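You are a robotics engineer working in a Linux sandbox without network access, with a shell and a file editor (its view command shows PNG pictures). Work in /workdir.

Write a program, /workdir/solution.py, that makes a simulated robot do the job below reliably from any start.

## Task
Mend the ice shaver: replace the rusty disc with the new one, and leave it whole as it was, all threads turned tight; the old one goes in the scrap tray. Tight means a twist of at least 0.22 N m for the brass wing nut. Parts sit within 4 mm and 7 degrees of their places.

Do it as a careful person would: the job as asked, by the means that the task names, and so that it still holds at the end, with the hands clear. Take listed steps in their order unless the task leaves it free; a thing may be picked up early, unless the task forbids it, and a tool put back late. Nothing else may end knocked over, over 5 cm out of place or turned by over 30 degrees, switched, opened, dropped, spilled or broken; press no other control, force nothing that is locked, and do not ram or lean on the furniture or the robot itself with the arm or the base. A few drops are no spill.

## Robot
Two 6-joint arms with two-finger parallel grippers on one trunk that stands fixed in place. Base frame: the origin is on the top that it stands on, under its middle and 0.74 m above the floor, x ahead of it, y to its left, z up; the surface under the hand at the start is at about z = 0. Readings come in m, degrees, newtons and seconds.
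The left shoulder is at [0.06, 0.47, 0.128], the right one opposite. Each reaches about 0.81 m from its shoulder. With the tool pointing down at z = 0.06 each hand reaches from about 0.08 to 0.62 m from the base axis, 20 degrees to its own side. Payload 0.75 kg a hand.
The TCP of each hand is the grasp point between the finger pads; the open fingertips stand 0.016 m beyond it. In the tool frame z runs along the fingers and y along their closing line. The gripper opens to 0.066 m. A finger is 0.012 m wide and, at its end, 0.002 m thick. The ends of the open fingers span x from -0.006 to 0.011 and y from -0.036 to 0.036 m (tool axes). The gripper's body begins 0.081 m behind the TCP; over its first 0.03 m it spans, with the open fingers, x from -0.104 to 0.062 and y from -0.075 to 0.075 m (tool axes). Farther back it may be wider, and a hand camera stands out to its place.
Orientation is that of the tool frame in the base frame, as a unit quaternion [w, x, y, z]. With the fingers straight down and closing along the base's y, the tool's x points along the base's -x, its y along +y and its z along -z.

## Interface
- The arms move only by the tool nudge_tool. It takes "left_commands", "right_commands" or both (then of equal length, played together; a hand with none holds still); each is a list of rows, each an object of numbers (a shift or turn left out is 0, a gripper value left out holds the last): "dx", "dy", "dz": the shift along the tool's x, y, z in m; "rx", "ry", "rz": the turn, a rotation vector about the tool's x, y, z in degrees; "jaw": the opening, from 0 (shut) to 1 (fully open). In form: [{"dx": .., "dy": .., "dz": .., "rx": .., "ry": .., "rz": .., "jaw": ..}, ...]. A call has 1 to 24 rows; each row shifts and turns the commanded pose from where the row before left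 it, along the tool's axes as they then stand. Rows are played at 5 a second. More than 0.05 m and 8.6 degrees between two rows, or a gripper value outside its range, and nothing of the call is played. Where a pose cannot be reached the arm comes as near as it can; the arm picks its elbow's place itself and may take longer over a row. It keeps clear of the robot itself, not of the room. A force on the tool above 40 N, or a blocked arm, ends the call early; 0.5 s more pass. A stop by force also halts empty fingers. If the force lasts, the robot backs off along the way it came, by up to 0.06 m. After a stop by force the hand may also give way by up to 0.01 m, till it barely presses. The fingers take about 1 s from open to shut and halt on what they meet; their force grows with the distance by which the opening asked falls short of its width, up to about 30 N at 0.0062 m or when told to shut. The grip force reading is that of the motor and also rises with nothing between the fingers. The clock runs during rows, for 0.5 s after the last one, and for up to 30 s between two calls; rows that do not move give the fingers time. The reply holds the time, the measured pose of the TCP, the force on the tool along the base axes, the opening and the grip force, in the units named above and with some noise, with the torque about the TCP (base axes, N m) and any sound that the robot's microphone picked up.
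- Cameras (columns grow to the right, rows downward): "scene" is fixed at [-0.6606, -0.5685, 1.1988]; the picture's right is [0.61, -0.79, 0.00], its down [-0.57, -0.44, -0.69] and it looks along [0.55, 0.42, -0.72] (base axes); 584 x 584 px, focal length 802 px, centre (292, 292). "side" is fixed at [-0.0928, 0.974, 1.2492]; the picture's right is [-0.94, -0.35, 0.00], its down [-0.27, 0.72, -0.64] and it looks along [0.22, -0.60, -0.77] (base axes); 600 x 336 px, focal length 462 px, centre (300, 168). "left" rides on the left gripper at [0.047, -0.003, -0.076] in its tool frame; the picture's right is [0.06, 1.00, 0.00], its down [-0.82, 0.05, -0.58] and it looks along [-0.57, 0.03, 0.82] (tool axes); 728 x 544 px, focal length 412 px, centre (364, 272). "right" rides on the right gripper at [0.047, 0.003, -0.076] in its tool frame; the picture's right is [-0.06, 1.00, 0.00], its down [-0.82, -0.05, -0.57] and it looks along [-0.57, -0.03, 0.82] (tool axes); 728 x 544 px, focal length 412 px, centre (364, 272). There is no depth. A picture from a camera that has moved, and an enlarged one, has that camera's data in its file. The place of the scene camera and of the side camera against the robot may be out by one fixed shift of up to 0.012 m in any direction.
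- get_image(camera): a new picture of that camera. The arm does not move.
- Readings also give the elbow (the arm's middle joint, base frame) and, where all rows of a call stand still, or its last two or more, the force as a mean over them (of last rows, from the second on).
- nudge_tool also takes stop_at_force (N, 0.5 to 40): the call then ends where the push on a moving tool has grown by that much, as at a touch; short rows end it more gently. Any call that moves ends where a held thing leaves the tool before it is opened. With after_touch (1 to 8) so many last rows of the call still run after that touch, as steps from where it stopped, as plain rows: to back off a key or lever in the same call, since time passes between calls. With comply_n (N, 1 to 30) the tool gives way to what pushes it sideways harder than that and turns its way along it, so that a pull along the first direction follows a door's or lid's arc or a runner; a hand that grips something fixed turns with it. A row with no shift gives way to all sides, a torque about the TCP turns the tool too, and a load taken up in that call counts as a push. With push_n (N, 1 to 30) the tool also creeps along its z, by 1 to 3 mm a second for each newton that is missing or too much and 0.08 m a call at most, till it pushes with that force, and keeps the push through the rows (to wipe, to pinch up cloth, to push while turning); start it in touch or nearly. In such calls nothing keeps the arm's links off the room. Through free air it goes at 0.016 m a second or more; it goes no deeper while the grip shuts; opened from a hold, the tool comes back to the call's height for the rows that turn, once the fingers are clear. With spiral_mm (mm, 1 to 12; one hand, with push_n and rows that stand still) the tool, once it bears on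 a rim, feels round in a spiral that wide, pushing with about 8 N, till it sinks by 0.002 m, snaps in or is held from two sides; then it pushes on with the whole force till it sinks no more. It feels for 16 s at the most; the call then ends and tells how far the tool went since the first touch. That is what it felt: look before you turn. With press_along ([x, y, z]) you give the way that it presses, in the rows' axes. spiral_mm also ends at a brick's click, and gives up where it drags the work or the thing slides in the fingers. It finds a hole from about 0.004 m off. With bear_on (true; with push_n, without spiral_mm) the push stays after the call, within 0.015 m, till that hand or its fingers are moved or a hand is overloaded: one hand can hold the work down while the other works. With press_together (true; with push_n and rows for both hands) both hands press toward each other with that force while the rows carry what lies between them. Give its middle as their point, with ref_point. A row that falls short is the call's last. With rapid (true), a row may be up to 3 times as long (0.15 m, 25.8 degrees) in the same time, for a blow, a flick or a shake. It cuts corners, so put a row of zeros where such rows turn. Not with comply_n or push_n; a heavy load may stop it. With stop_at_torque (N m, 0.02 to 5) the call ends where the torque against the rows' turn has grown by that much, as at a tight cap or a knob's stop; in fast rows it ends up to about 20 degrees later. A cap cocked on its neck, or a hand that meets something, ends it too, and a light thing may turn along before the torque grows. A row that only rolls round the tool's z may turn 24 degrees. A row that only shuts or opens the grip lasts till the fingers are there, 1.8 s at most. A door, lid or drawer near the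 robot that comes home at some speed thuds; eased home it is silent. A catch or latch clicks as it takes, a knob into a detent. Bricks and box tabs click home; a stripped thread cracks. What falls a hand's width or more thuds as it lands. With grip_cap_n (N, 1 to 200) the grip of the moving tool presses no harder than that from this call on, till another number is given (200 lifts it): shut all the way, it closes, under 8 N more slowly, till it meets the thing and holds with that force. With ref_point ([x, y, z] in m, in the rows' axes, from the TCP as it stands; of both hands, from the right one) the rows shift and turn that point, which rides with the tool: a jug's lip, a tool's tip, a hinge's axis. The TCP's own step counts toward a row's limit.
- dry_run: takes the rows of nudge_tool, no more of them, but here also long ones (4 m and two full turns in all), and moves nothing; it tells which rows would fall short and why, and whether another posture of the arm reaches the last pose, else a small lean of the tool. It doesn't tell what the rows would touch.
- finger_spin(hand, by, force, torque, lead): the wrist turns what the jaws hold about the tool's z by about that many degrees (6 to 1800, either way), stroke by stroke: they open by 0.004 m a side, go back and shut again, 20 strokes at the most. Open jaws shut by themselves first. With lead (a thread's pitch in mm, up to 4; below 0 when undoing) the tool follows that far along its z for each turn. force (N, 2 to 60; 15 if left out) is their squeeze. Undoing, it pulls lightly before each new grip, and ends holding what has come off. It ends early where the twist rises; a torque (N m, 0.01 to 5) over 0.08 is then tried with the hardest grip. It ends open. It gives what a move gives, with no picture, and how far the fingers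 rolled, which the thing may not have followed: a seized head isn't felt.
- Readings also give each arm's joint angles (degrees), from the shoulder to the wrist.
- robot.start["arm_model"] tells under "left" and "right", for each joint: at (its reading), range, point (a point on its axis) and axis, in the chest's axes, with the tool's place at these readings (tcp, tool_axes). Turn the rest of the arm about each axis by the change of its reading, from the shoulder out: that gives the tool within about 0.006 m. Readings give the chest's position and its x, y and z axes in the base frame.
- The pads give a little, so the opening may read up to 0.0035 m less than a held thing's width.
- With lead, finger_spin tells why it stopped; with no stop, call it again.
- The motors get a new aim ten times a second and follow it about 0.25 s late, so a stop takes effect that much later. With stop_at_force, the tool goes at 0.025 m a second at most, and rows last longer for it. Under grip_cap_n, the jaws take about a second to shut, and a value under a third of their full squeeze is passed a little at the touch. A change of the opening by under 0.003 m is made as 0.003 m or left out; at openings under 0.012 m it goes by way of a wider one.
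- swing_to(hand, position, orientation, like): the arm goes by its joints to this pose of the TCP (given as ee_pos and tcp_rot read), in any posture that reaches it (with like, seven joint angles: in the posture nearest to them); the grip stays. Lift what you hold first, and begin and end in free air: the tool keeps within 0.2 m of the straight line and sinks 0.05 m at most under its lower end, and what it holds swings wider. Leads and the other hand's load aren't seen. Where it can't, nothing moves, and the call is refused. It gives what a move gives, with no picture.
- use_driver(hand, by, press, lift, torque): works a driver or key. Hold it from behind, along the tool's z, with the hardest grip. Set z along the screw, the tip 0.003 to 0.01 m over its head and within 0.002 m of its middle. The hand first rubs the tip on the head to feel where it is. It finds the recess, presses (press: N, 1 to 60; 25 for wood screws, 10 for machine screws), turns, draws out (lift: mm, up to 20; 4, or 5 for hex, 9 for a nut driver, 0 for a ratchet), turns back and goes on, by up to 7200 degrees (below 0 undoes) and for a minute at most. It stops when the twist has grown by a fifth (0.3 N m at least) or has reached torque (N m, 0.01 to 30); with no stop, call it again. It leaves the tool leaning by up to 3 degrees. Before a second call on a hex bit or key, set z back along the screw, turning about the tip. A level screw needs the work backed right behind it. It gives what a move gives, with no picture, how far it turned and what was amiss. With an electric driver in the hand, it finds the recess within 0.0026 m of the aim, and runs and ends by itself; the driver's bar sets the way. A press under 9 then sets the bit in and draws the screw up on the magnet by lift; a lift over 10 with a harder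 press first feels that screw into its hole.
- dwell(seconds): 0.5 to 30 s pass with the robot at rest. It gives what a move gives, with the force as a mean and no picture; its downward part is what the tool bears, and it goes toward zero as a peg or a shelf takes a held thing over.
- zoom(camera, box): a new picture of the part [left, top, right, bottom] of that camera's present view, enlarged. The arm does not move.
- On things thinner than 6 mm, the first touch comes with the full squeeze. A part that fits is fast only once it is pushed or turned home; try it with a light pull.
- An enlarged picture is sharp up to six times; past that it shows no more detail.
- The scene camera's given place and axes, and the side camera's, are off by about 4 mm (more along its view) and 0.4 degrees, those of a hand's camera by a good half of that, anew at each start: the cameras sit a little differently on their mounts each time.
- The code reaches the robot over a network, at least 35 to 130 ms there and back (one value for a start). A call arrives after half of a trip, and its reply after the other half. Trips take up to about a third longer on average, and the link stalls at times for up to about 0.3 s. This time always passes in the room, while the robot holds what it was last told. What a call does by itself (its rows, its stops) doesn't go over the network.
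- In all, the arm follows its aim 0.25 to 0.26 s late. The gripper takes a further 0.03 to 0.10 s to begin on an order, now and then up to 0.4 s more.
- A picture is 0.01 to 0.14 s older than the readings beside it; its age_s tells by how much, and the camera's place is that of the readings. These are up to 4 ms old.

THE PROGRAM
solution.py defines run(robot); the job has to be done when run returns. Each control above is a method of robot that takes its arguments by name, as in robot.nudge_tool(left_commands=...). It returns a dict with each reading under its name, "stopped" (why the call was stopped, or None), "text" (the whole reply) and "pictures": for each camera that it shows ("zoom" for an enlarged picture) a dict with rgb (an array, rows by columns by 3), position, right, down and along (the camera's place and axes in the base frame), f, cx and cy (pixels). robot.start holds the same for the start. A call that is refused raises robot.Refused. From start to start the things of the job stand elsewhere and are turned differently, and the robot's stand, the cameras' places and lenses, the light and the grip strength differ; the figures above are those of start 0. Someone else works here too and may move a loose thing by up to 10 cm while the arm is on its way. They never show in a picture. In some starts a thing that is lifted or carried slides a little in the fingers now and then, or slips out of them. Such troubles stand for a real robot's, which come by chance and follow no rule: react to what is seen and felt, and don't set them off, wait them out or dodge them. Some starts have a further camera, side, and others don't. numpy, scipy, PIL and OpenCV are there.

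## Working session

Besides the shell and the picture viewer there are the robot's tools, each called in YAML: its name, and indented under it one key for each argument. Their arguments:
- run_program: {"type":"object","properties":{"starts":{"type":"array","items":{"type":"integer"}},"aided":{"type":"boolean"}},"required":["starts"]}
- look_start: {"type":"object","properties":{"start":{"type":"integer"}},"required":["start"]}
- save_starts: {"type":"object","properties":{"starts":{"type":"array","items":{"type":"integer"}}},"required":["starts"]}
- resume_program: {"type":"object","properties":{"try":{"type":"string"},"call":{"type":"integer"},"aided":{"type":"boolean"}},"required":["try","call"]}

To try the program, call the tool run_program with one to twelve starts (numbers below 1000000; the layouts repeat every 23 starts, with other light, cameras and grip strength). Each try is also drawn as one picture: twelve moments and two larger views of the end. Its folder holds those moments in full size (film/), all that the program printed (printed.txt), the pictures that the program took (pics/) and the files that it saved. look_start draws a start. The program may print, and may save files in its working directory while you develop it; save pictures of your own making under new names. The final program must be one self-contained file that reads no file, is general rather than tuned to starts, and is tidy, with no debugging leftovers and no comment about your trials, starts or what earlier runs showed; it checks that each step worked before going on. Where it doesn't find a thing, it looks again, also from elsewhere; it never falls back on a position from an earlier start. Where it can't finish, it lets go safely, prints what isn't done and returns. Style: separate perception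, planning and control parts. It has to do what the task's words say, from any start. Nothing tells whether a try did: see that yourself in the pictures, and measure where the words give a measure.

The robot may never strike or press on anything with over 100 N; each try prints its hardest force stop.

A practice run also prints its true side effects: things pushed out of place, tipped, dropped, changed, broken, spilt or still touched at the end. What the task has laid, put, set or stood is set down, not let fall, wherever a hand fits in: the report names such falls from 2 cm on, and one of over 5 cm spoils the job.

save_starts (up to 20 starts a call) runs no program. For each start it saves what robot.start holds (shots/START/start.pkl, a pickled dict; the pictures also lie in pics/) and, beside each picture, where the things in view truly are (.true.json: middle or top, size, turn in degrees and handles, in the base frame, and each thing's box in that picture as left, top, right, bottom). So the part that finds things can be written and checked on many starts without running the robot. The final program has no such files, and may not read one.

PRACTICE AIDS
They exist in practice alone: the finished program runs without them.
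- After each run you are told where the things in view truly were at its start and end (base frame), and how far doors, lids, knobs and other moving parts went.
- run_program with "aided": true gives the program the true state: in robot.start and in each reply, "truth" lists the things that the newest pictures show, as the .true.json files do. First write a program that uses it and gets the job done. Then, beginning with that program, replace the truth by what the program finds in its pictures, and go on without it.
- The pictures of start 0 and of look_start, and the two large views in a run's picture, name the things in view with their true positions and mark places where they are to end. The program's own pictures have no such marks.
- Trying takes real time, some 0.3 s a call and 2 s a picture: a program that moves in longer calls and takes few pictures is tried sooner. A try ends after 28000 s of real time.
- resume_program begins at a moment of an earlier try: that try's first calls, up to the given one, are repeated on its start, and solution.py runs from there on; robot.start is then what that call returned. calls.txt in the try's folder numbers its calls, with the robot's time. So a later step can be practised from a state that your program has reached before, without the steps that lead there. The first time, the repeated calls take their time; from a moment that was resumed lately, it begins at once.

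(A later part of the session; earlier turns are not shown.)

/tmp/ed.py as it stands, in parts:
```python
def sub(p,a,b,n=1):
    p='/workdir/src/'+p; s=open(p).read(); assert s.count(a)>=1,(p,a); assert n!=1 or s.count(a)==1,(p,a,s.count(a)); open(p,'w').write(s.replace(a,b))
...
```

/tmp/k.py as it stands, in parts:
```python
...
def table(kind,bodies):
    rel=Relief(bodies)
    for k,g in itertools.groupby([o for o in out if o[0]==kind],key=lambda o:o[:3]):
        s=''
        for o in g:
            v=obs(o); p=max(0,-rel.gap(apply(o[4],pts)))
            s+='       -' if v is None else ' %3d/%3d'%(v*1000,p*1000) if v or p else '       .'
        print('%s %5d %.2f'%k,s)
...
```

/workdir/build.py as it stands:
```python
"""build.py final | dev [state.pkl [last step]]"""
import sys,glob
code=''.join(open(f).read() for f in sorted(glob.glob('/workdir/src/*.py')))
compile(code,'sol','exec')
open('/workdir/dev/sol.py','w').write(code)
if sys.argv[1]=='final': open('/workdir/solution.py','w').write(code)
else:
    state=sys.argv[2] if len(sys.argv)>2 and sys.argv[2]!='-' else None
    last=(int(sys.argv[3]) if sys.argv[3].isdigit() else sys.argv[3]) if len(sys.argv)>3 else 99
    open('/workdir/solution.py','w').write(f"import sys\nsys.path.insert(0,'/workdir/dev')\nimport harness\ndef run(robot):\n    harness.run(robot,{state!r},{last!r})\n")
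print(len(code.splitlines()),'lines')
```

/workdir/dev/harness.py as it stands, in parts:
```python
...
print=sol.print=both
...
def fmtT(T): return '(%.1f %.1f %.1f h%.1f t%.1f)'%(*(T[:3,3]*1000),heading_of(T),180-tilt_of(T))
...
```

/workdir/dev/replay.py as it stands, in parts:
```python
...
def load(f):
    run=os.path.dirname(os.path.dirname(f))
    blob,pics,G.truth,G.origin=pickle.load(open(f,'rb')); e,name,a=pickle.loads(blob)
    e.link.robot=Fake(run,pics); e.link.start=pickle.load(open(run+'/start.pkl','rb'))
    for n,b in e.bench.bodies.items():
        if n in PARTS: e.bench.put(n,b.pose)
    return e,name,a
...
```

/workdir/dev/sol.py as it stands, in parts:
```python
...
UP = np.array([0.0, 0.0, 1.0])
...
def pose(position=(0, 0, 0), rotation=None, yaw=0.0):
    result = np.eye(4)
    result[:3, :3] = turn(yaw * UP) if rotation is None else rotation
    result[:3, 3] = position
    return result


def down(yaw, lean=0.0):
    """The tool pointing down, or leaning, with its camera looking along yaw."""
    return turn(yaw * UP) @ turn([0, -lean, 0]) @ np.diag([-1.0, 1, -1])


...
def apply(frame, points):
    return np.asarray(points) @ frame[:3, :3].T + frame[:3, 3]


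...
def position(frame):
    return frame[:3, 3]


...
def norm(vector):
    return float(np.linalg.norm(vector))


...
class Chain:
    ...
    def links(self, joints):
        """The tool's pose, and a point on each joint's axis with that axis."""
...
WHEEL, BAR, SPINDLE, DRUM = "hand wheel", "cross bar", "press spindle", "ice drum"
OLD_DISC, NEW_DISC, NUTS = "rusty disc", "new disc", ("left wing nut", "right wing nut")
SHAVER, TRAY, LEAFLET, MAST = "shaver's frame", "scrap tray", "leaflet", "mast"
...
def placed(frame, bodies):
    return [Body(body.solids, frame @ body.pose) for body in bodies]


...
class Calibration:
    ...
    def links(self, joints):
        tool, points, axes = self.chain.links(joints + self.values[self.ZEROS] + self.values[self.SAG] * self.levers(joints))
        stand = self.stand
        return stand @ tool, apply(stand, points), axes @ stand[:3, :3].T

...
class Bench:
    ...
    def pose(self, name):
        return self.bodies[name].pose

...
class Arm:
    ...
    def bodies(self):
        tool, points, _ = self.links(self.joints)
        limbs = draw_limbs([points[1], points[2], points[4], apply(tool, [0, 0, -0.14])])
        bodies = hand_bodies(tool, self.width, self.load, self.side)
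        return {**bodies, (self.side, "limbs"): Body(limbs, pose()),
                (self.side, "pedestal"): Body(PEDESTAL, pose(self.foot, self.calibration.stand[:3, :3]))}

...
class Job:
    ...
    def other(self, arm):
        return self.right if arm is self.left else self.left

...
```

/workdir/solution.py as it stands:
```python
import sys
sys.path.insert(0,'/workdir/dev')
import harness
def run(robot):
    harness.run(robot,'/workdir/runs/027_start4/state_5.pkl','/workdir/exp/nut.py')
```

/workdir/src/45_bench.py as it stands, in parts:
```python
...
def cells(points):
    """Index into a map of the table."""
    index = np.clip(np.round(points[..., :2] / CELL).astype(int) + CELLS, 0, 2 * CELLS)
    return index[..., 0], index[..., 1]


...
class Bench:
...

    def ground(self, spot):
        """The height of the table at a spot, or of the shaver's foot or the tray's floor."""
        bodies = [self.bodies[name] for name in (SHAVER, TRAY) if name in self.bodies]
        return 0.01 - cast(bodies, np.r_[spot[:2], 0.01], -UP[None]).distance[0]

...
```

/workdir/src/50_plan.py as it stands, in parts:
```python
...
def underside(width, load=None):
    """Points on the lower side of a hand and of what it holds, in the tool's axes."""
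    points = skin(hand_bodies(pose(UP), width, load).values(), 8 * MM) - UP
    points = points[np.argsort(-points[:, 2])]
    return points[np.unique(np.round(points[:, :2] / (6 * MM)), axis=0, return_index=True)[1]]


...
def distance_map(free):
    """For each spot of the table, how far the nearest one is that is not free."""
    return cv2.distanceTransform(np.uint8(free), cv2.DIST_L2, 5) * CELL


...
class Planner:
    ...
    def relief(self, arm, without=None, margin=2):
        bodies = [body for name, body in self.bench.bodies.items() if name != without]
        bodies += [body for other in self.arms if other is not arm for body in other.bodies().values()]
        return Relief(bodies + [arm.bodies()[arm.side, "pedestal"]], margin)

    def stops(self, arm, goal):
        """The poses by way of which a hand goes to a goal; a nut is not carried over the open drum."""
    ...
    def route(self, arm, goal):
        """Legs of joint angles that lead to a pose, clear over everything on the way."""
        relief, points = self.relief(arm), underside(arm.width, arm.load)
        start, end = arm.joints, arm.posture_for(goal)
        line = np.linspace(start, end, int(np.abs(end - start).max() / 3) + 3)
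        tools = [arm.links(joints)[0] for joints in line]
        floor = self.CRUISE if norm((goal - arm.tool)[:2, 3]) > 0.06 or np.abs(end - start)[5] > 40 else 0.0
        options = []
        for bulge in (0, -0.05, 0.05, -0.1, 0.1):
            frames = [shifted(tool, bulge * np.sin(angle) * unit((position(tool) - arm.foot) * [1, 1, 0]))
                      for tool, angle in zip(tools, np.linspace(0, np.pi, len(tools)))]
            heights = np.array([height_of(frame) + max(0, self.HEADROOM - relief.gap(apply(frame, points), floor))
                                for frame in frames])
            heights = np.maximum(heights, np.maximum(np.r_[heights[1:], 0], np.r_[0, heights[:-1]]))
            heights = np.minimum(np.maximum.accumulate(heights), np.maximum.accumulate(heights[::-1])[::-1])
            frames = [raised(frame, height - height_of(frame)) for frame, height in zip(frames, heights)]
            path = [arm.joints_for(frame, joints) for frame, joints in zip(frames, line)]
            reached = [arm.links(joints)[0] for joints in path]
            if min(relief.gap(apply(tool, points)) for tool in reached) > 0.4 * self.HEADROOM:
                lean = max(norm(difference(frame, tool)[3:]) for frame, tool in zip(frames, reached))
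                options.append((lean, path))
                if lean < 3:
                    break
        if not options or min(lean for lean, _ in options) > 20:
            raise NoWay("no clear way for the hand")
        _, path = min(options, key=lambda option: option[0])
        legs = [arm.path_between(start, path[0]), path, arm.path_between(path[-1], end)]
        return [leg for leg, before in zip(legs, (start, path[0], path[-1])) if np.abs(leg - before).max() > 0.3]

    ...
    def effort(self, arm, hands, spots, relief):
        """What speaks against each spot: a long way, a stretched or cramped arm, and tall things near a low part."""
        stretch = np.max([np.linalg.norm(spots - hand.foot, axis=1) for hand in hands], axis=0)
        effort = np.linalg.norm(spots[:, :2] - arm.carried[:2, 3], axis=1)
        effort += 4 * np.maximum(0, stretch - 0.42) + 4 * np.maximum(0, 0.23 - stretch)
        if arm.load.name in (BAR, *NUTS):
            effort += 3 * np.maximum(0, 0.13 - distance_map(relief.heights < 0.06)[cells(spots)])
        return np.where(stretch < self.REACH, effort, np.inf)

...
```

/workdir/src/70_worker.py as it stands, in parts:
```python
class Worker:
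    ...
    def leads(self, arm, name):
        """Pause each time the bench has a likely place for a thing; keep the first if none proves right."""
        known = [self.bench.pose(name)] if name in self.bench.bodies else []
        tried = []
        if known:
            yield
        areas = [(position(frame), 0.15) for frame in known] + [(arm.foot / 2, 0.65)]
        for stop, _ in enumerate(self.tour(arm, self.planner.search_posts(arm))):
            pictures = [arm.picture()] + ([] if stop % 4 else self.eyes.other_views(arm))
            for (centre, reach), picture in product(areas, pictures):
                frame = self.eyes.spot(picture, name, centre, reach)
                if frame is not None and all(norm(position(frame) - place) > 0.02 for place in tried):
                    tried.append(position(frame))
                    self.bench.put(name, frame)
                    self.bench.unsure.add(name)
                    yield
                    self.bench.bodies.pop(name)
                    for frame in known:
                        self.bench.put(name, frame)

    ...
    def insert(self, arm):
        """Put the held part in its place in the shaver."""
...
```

View /tmp/a.png

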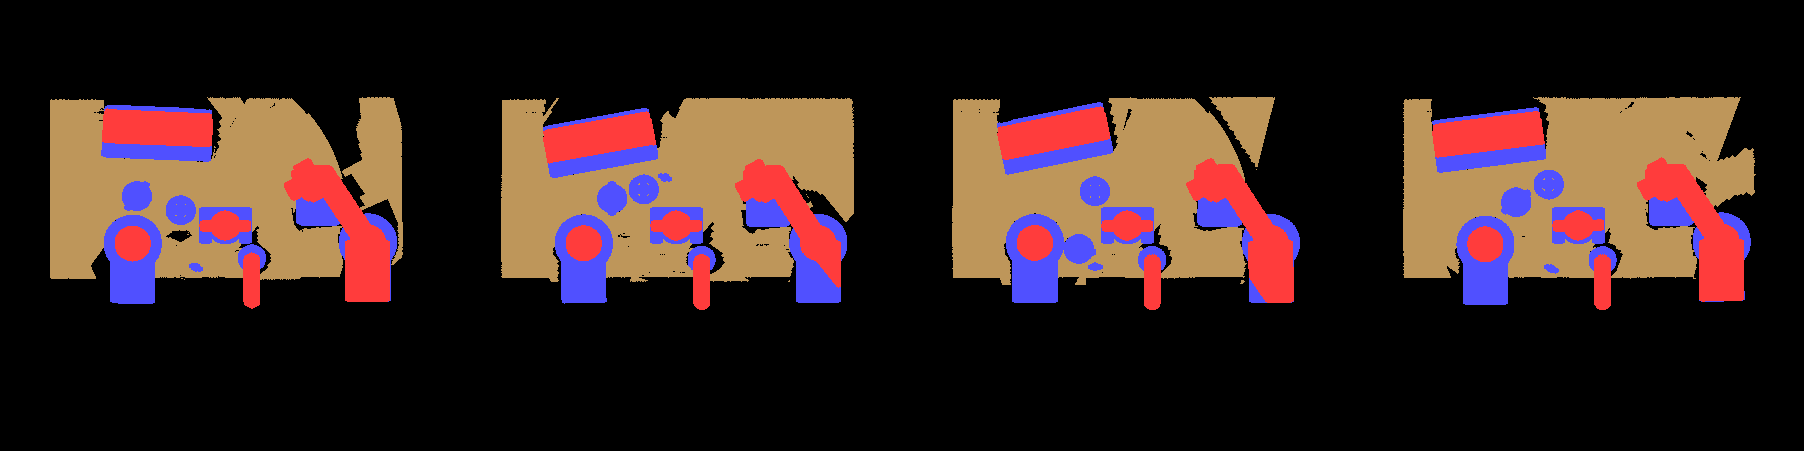

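```bash
cd /workdir && cat > /tmp/g3.py <<'E'
import sys; sys.path.insert(0,'/workdir/dev')
from replay import *
job,*_,start=pickle.load(open('/workdir/runs/031_start4/dropped_0.pkl','rb')); job.link.start=start
T=[l.split() for l in open('/workdir/runs/031_start4/trace.txt')]
arm=job.left
for t in T:
    if 757<=int(t[0])<=766:
        v=np.array(t[4:46],float); print(t[:4],'aim',v[6:12],'got',v[18:24],fmtT(arm.links(v[18:24])[0]),v[36:39])
        if int(t[0])<=759: j=v[18:24]
arm.joints=j; goal=pose((-.075,-.1299,.2),down(60)); legs=job.planner.route(arm,goal)
rel=job.planner.relief(arm); pts=underside(arm.width)
for leg in legs:
    print('leg',len(leg))
    for q in leg[::6]:
        tool,piv,_=arm.links(q); limbs=np.vstack([np.linspace(piv[2],piv[4],30),apply(tool,-.15*UP)])
        print(q,fmtT(tool),'gap %.0f limbs %.0f'%(rel.gap(apply(tool,pts))*1000,rel.gap(limbs)*1000))
E
python3 /tmp/g3.py | cut -c1-220
```

```text
0: ['758', '2591.20', 'l', '55'] aim [-162.5   41.5   42.9   -0.4   95.8  137.4] got [-162.6   39.8   45.2   -0.1   94.6  136.9] (-587.0 531.5 143.8 h-60.0 t0.4) [15.9 -4.7 -3.9]
0: ['759', '2592.40', 'l', '3'] aim [-162.5   41.2   50.0   -0.5   89.4  137.3] got [-162.6   40.3   51.0   -0.3   89.0  137.1] (-587.4 531.3 109.4 h-59.8 t0.3) [-6.2  1.2  3.8]
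0: ['761', '2623.60', 'l', '3'] aim [-162.6   42.2   42.4   -0.7   96.0  137.3] got [-162.5   40.8   44.2   -0.4   95.0  137.0] (-588.8 532.1 140.2 h-59.9 t0.3) [17.6 -5.9 -4.7]
0: ['765', '2644.00', 'l', '89'] aim [ 90.5  32.0  49.1  -0.7  99.6 150.4] got [  90.1   33.4   49.6    0.9   99.5  149.7] (-75.6 -134.5 182.1 h59.9 t2.5) [-0.1 16.1 -5.3]
0: leg 2
0: [-162.6   40.3   48.0   -0.3   92.1  137.1] (-587.4 531.3 125.3 h-59.8 t0.3) gap 1109 limbs 220
0: leg 87
0: [-162.6   40.6   44.4   -0.3   95.3  137.0] (-587.4 531.3 141.1 h-59.8 t0.3) gap 1125 limbs 219
0: [-144.9   36.5   51.6   -0.3   92.2  137.9] (-503.9 672.5 141.2 h-76.6 t0.3) gap 1125 limbs 1291
0: [-127.3   33.0   57.6   -0.3   89.7  138.9] (-384.4 779.3 141.2 h-93.3 t0.3) gap 1125 limbs 1291
0: [-109.6   30.1   62.5   -0.3   87.7  139.8] (-241.9 843.8 141.2 h-110.1 t0.4) gap 1125 limbs 1291
0: [-92.0  27.7  66.5  -0.3  86.1 140.7] (-90.2 862.8 141.2 h-126.9 t0.4) gap 1125 limbs 1291
0: [-74.3  25.8  69.6  -0.3  84.9 141.6] (57.5 836.9 141.2 h-143.6 t0.3) gap 1125 limbs 1291
0: [-56.7  24.2  70.9  -0.3  85.2 142.5] (189.2 770.2 147.6 h-160.4 t0.3) gap 1131 limbs 1298
0: [-39.0  23.2  71.3  -0.3  85.7 143.4] (294.6 669.5 154.1 h-177.1 t0.3) gap 1138 limbs 1304
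0: [-21.3  22.9  61.5  -0.3  95.9 144.3] (366.1 543.6 208.6 h166.1 t0.3) gap 108 limbs 1359
0: [ -3.6  30.1  33.5  -0.3 116.7 145.2] (398.1 402.6 289.4 h149.4 t0.2) gap 30 limbs 213
0: [ 14.0  30.3  34.1  -0.3 115.9 146.1] (387.9 257.9 285.5 h132.6 t0.2) gap 30 limbs 220
0: [ 31.6  24.9  57.0  -0.3  98.3 147.0] (335.6 121.5 216.3 h115.9 t0.2) gap 31 limbs 231
0: [ 49.3  25.9  58.6  -0.2  95.8 147.9] (244.5 5.2 200.0 h99.1 t0.1) gap 259 limbs 357
0: [ 66.9  27.7  55.7  -0.2  96.9 148.7] (121.4 -80.0 200.0 h82.3 t0.1) gap 185 limbs 353
0: [ 84.6  29.8  52.2  -0.2  98.2 149.6] (-23.8 -125.0 200.0 h65.6 t0.0) gap 105 limbs 239
```

```bash
cd /workdir && cat > /tmp/e3.py <<'E'
import sys; sys.path.insert(0,'/tmp')
from ed import *
sub('45_bench.py','''    def ground(self, spot):''','''    def table(self):
        """Which spots lie within the outline of the table, as far as it has been seen."""
        patches = cv2.morphologyEx(np.uint8(self.bare), cv2.MORPH_OPEN, np.ones((9, 9)))
        return cv2.fillConvexPoly(patches, cv2.convexHull(cv2.findNonZero(patches)), 1) > 0

    def ground(self, spot):''')
sub('70_worker.py','''                if frame is not None and all(norm(position(frame) - place) > 0.02 for place in tried):
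''','''                if frame is None or not self.bench.table()[cells(position(frame))]:
                    continue
                if all(norm(position(frame) - place) > 0.02 for place in tried):
''')
sub('50_plan.py','''        bodies += [body for other in self.arms if other is not arm for body in other.bodies().values()]
''','''        bodies += [body for other in self.arms if other is not arm for body in other.bodies().values()]
        if LEAFLET in self.bench.bodies:  # light and far out, where the arm sags most
            bodies += placed(pose(0.04 * UP), [self.bench.bodies[LEAFLET]])
''')
sub('50_plan.py','for bulge in (0, -0.05, 0.05, -0.1, 0.1):','for bulge in (0, -0.05, 0.05, -0.1, 0.1, -0.2):')
sub('50_plan.py','''        """What speaks against each spot: a long way, a stretched or cramped arm, and tall things near a low part."""''','''        """What speaks against each spot: a long way, a stretched or cramped arm, the table's edge, tall things."""''')
sub('50_plan.py','''        if arm.load.name in (BAR, *NUTS):
''','''        effort += (3 if arm.load.name in NUTS else 1) * np.maximum(0, 0.2 - distance_map(self.bench.table())[cells(spots)])
        if arm.load.name in (BAR, *NUTS):
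''')
E
python3 /tmp/e3.py; grep -n "DROP" runs/028_start104/log.txt runs/028_start108/log.txt | grep -v DROPPED | cut -c1-170; python3 build.py dev /workdir/runs/028_start104/dropped_7.pkl 7; python3 dev/mc.py --help 2>&1 | head -5; head -20 dev/mc.py
```

```text
runs/028_start104/log.txt:120:DROP right wing nut d67 from (92.5 -82.2 181.0 y113.7 t1.2) -> [ 43.0 -83.0  20.0] tilt 0 yaw 112 (call 216)
runs/028_start104/log.txt:179:DROP left wing nut d99 from (-90.4 98.3 123.7 y30.4 t0.4) -> [-79.0  94.0  12.0] tilt 0 yaw 40 (call 310)
runs/028_start104/log.txt:195:DROP cross bar d97 from (96.5 77.8 161.1 y23.3 t0.9) -> [ 116.0   91.0   13.0] tilt 180 yaw 61 (call 340)
runs/028_start104/log.txt:210:DROP press spindle d70 from (0.4 -1.0 164.7 y2.1 t0.3) -> [   1.0   14.0  146.0] tilt 13 yaw -1 (call 369)
runs/028_start108/log.txt:64:DROP hand wheel d65 from (74.7 25.2 200.4 y0.2 t0.9) -> [ 345.0   92.0    8.0] tilt 160 yaw -166 (call 111)
runs/028_start108/log.txt:122:DROP right wing nut d55 from (89.9 -83.1 184.5 y112.3 t1.1) -> [ -14.0 -323.0    8.0] tilt 90 yaw 175 (call 209)
runs/028_start108/log.txt:181:DROP left wing nut d41 from (-42.2 77.8 179.6 y82.8 t1.3) -> [-440.0   62.0 -728.0] tilt 0 yaw -162 (call 309)
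runs/028_start108/log.txt:196:DROP cross bar d76 from (-1.6 0.0 229.0 y-0.5 t0.1) -> [   0.0    0.0  163.0] tilt 0 yaw 0 (call 340)
runs/028_start108/log.txt:225:DROP press spindle d111 from (-31.1 27.0 187.6 y-6.2 t0.7) -> [   2.0    0.0  146.0] tilt 0 yaw -25 (call 402)
runs/028_start108/log.txt:255:DROP ice drum d73 from (16.9 6.0 175.0 y0.0 t2.2) -> [  6.0 -10.0 118.0] tilt 8 yaw -7 (call 466)
2365 lines
Traceback (most recent call last):
  File "/workdir/dev/mc.py", line 20, in <module>
    for run,job,name,rel in cases(sys.argv[1:] or RUNS,12):
                            ~~~~~^^^^^^^^^^^^^^^^^^^^^^^^^
  File "/workdir/dev/mc.py", line 8, in cases
import sys; sys.path.insert(0,'/workdir/dev')
from topview import *
import collections
def cases(runs,per,seed=0):
    rng=np.random.default_rng(seed)
    for run in runs:
        for st,name in((11,NEW_DISC),(12,DRUM),(13,SPINDLE),(14,BAR),(15,NUTS[0]),(16,NUTS[1]),(17,WHEEL)):
            job=loadjob(run,st); P=job.bench.pose(name); arm=job.left
            rel=job.planner.relief(arm,without=name); under=footprint(name); n=0
            for _ in range(400):
                a=rng.uniform(0,360); Q=shifted(P,turn(a*UP)[:,0]*rng.uniform(0.05,0.1))
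                pts=apply(Q,under)
                if (rel.heights[cells(pts)]>=0).any() or apply(inverse(arm.calibration.stand),pts)[:,0].min()<-0.08: continue
                job.bench.put(name,Q); n+=1
                yield run,job,name,rel
                if n>=per: break
RUNS=['023_start%d'%k for k in(2,5,7,8,9,10,11)]
if __name__=='__main__':
    res=collections.defaultdict(collections.Counter); tmax=0
    for run,job,name,rel in cases(sys.argv[1:] or RUNS,12):
```

resume_program:
  try: "028_start104"
  call: 369
  aided: true

```text
start 104: the program ran to its end; ended at 588 s after 43 calls; force stops 0; side effects: none; picture: runs/032_start104/film.png
truly, at the start (base frame, m): new disc middle [0.201, 0.264, 0.009], turned -60.0 degrees; ice drum middle [0.13, 0.1, 0.112], turned -90.0 degrees; press spindle middle [0.13, 0.1, 0.146], turned -90.0 degrees; cross bar middle [0.13, 0.1, 0.163], turned -90.0 degrees; hand wheel middle [0.13, 0.099, 0.206], turned -90.0 degrees; brass wing nut middle [0.13, 0.178, 0.174], turned -90.0 degrees; brass wing nut middle [0.13, 0.022, 0.173], turned -90.0 degrees; rusty disc middle [0.13, 0.1, 0.091], turned -90.0 degrees; shave tray top [0.21, -0.27, 0.004], turned -90.0 degrees; shaver leaflet middle [0.513, 0.399, 0.133], turned -91.0 degrees; scrap tray middle [0.21, -0.27, 0.011], turned -90.0 degrees
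truly, at the end (base frame, m): new disc middle [0.201, 0.265, 0.009], turned -60.0 degrees; ice drum middle [0.131, 0.102, 0.112], turned -91.0 degrees; press spindle middle [0.284, 0.478, 0.054], turned -90.0 degrees; cross bar middle [0.246, 0.191, 0.013], turned -29.0 degrees; hand wheel middle [0.337, 0.222, 0.021], turned -74.0 degrees; brass wing nut middle [0.051, 0.194, 0.012], turned -50.0 degrees; brass wing nut middle [0.173, 0.017, 0.02], turned 22.0 degrees; rusty disc middle [0.13, 0.1, 0.091], turned -90.0 degrees; shave tray top [0.21, -0.27, 0.004], turned -90.0 degrees; shaver leaflet middle [0.513, 0.399, 0.133], turned -91.0 degrees; scrap tray middle [0.21, -0.27, 0.011], turned -90.0 degrees
```

```bash
cd /workdir && ./lg 032_start104 369 420 260 | grep -v "settle\|feel_to True" | head -14; python3 build.py dev /workdir/runs/028_start108/dropped_8.pkl 8
```

```text
  [ 372   545] travel l (0.0 -3.0 233.5 h-90.0 t0.0) 2 calls miss [ 0.3  0.3  2.3 -0.3 -0.2 -0.1] 0.1s
  [ 374   545] measure l press spindle  (2.7 -0.7 93.6 y21.4 t9.1) true(1 14 83 y-1 t13) err(3.1 -6.2 1.4 y22) dT [ 0.0  0.1  0.1 -0.0  0.0  0.0] dW [-0.0  0.3  0.2] | 0.87 0.65 0.67 0.75 0.76 /176 0.9s
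  [ 378   551] travel l (6.6 13.9 234.1 h-68.6 t9.1) 3 calls miss [ 1.4 -0.5  1.2 -0.2  0.1  0.0] 0.1s
  [ 380   551] measure l press spindle  (0.5 1.6 92.9 y8.9 t9.5) true(1 14 83 y-1 t13) err(1.8 -3.7 0.6 y10) dT [ 0.0 -0.2  0.4  0.0 -0.1 -0.0] dW [ 0.1  0.0  0.1] | 0.93 0.83 0.78 0.84 0.83 /200 0.8s
  [ 384   557] travel l (5.7 16.5 233.3 h-81.1 t9.5) 3 calls miss [-0.3  0.2 -1.2  0.2  0.2 -0.1] 0.1s
  [ 386   557] measure l press spindle  (0.4 2.0 92.9 y8.3 t9.6) true(1 14 83 y-1 t13) err(1.6 -3.2 0.6 y9) dT [ 0.2  0.3 -0.3 -0.0  0.0  0.0] dW [ 0.1 -0.0 -0.0] | frame 0.96/489 spind 0.85/194 drum 0.99/415 disc 0.91/11 0.4s
  [ 393   563] jaws 7.5 (6.0 17.4 203.1 h-81.8 t9.6) F[-1.0  2.1 -0.2]
  [ 396   568] measure l press spindle  (2.5 0.6 149.1 y8.5 t13.0) true(4 13 137 y10 t13) err(-0.1 -0.3 0.2 y-2) grip (0.3 -8.9 110.8 h-89.9 t3.6) dT [-0.0 -0.3 -0.3 -0.1  0.1 -0.1] dW [-0.1 -0.1  0.2] | frame 0.94/418 spind 0.85/309 drum 0.99/283 disc 0.92/12
  [ 397   568] check_load l press spindle True (2.5 0.6 149.1 y8.5 t13.6) true(4 13 137 y10 t13) err(-0.1 0.3 0.1 y-2) grip (0.3 -10.1 110.7 h-89.9 t4.3) | spind 0.97/122 0.2s
  [ 397   568] parking (152.3 378.4 -1.6 y-0.1 t0.0) 0.1s
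  [ 401   578] travel l (152.6 368.3 159.1 h-90.0 t4.3) 4 calls miss [ 0.4  0.9  1.8  0.5 -0.6 -0.3] 0.1s
  [ 402   578] check_load l press spindle True (150.9 376.6 46.5 y0.3 t0.7) true(151 377 47 y1 t0) err(0.3 0.1 -1.1 y-1) grip (0.5 -10.2 110.8 h-90.0 t4.4) | spind 0.98/125 0.2s
  [ 409   585] feel_to False (154.5 368.5 109.0 h-89.9 t4.5) F[-3.1  1.2 18.0] lagz [ 0.3  0.2  0.7 -1.5 -3.8] Fz [  2.8   3.7   5.2   2.8  18.0] xy [-1.8 -0.4]
  [ 412   588] locate l press spindle True (154.3 377.7 -1.4 y0.3 t0.2) true(154 378 0 y0 t0) err(0.4 -0.1 -1.0 y0) | spind 1.00/117 0.1s
2365 lines
```

resume_program:
  try: "028_start108"
  call: 466
  aided: true

```text
start 108: the program ran to its end; ended at 765 s after 61 calls; force stops 0; side effects: shave nut0 on the floor; picture: runs/033_start108/film.png
truly, at the start (base frame, m): new disc middle [0.222, 0.348, 0.009], turned 39.0 degrees; ice drum middle [0.13, 0.1, 0.112], turned -90.0 degrees; press spindle middle [0.13, 0.1, 0.146], turned -90.0 degrees; cross bar middle [0.13, 0.1, 0.163], turned -90.0 degrees; hand wheel middle [0.13, 0.099, 0.206], turned -90.0 degrees; brass wing nut middle [0.13, 0.178, 0.174], turned -90.0 degrees; brass wing nut middle [0.13, 0.022, 0.173], turned -90.0 degrees; rusty disc middle [0.13, 0.1, 0.091], turned -90.0 degrees; shave tray top [0.21, -0.27, 0.004], turned -90.0 degrees; shaver leaflet middle [0.472, 0.456, 0.133], turned -83.0 degrees; scrap tray middle [0.21, -0.27, 0.011], turned -90.0 degrees
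truly, at the end (base frame, m): new disc middle [0.222, 0.348, 0.009], turned 39.0 degrees; ice drum middle [0.377, 0.735, 0.026], turned -16.0 degrees; press spindle middle [0.292, 0.507, 0.054], turned -90.0 degrees; cross bar middle [0.149, 0.281, 0.013], turned -30.0 degrees; hand wheel middle [0.475, 0.192, 0.008], turned 104.0 degrees; brass wing nut middle [-0.31, 0.162, -0.728], turned 108.0 degrees; brass wing nut middle [0.116, -0.223, 0.008], turned 85.0 degrees; rusty disc middle [0.13, 0.1, 0.091], turned -90.0 degrees; shave tray top [0.21, -0.27, 0.004], turned -90.0 degrees; scrap tray middle [0.21, -0.27, 0.011], turned -90.0 degrees; shaver leaflet middle [0.473, 0.457, 0.133], turned -83.0 degrees
```

```bash
cd /workdir && ./lg 033_start108 466 530 240 | grep -v "settle\|feel_to True" | head -14; python3 build.py dev - 99
```

```text
  [ 469   649] travel l (48.2 -3.0 166.0 h-90.0 t0.0) 2 calls miss [-1.8  0.1  0.7 -0.1  0.1 -0.4] 0.1s
  [ 471   649] measure l ice drum  (7.1 -13.4 92.9 y22.1 t7.7) true(6 -10 84 y-7 t8) err(0.1 -0.1 0.5 y-1) dT [ 0.7 -0.4 -0.3  0.0  0.3 -0.0] dW [-0.8  1.4 -0.9] | 0.79 0.94 0.94 0.94 0.94 /570 1.1s
  [ 479   658] jaws 3.2 (53.0 -3.8 143.4 h-82.9 t8.0) F[-1.3  3.5 -0.9]
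  [ 482   659] measure l ice drum  (7.2 -13.2 105.1 y22.2 t8.0) true(6 -10 96 y-9 t8) err(0.2 0.3 -0.2 y1) grip (45.1 -16.6 49.4 h-105.1 t0.4) dT [-0.1  0.2  0.2  0.2 -0.1  0.1] dW [ 0.6 -1.3  1.1] | frame 0.87/458 drum 0.91/495 disc 0.97/2
  [ 483   659] check_load l ice drum True (7.2 -13.2 105.2 y22.3 t8.1) true(6 -10 96 y-9 t8) err(0.2 0.3 -0.2 y1) grip (45.1 -16.7 49.2 h-105.2 t0.4) | drum 0.84/183 0.2s
  [ 483   659] parking (6.0 587.9 -1.7 y15.2 t0.0) 0.1s
  [ 488   675] travel l (53.9 583.5 97.5 h-90.0 t0.4) 5 calls miss [-3.0 -0.3  1.4  0.5 -0.1  0.5] 0.2s
  [ 489   675] check_load l ice drum True (9.0 588.1 46.5 y14.7 t0.4) true(9 587 47 y-16 t0) err(-0.0 1.3 -1.6 y1) grip (45.1 -16.7 49.5 h-105.2 t0.3) | drum 0.96/184 0.1s
  [ 493   689] travel l (-2.7 165.2 328.3 h-70.0 t0.0) 4 calls miss [ 4.5 -2.4 -2.5 -0.0  1.3 -0.2] 0.2s
  [ 494   689] check_load l ice drum True (-52.7 155.1 280.4 y35.4 t1.1) true(-53 154 279 y4 t1) err(-0.3 1.1 0.3 y1) grip (45.1 -16.7 49.5 h-105.2 t0.2) | drum 0.92/184 0.2s
  [ 494   689] parking (-138.0 611.9 -1.7 y-14.8 t0.0) 0.1s
  [ 498   704] travel l (-98.6 584.2 97.8 h-120.0 t0.2) 4 calls miss [-1.4 -1.2  0.4  0.2  0.4  0.4] 0.2s
  [ 499   704] check_load l ice drum True (-136.1 613.2 47.4 y-15.2 t0.4) true(-135 611 48 y-46 t1) err(-1.2 2.3 -1.7 y1) grip (45.1 -16.7 49.6 h-105.3 t0.2) | drum 0.97/184 0.1s
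  [ 503   722] travel l (-2.7 165.2 328.3 h-130.0 t0.0) 4 calls miss [ 4.7 -3.5 -4.4  0.5  1.6  0.3] 0.2s
2365 lines
```

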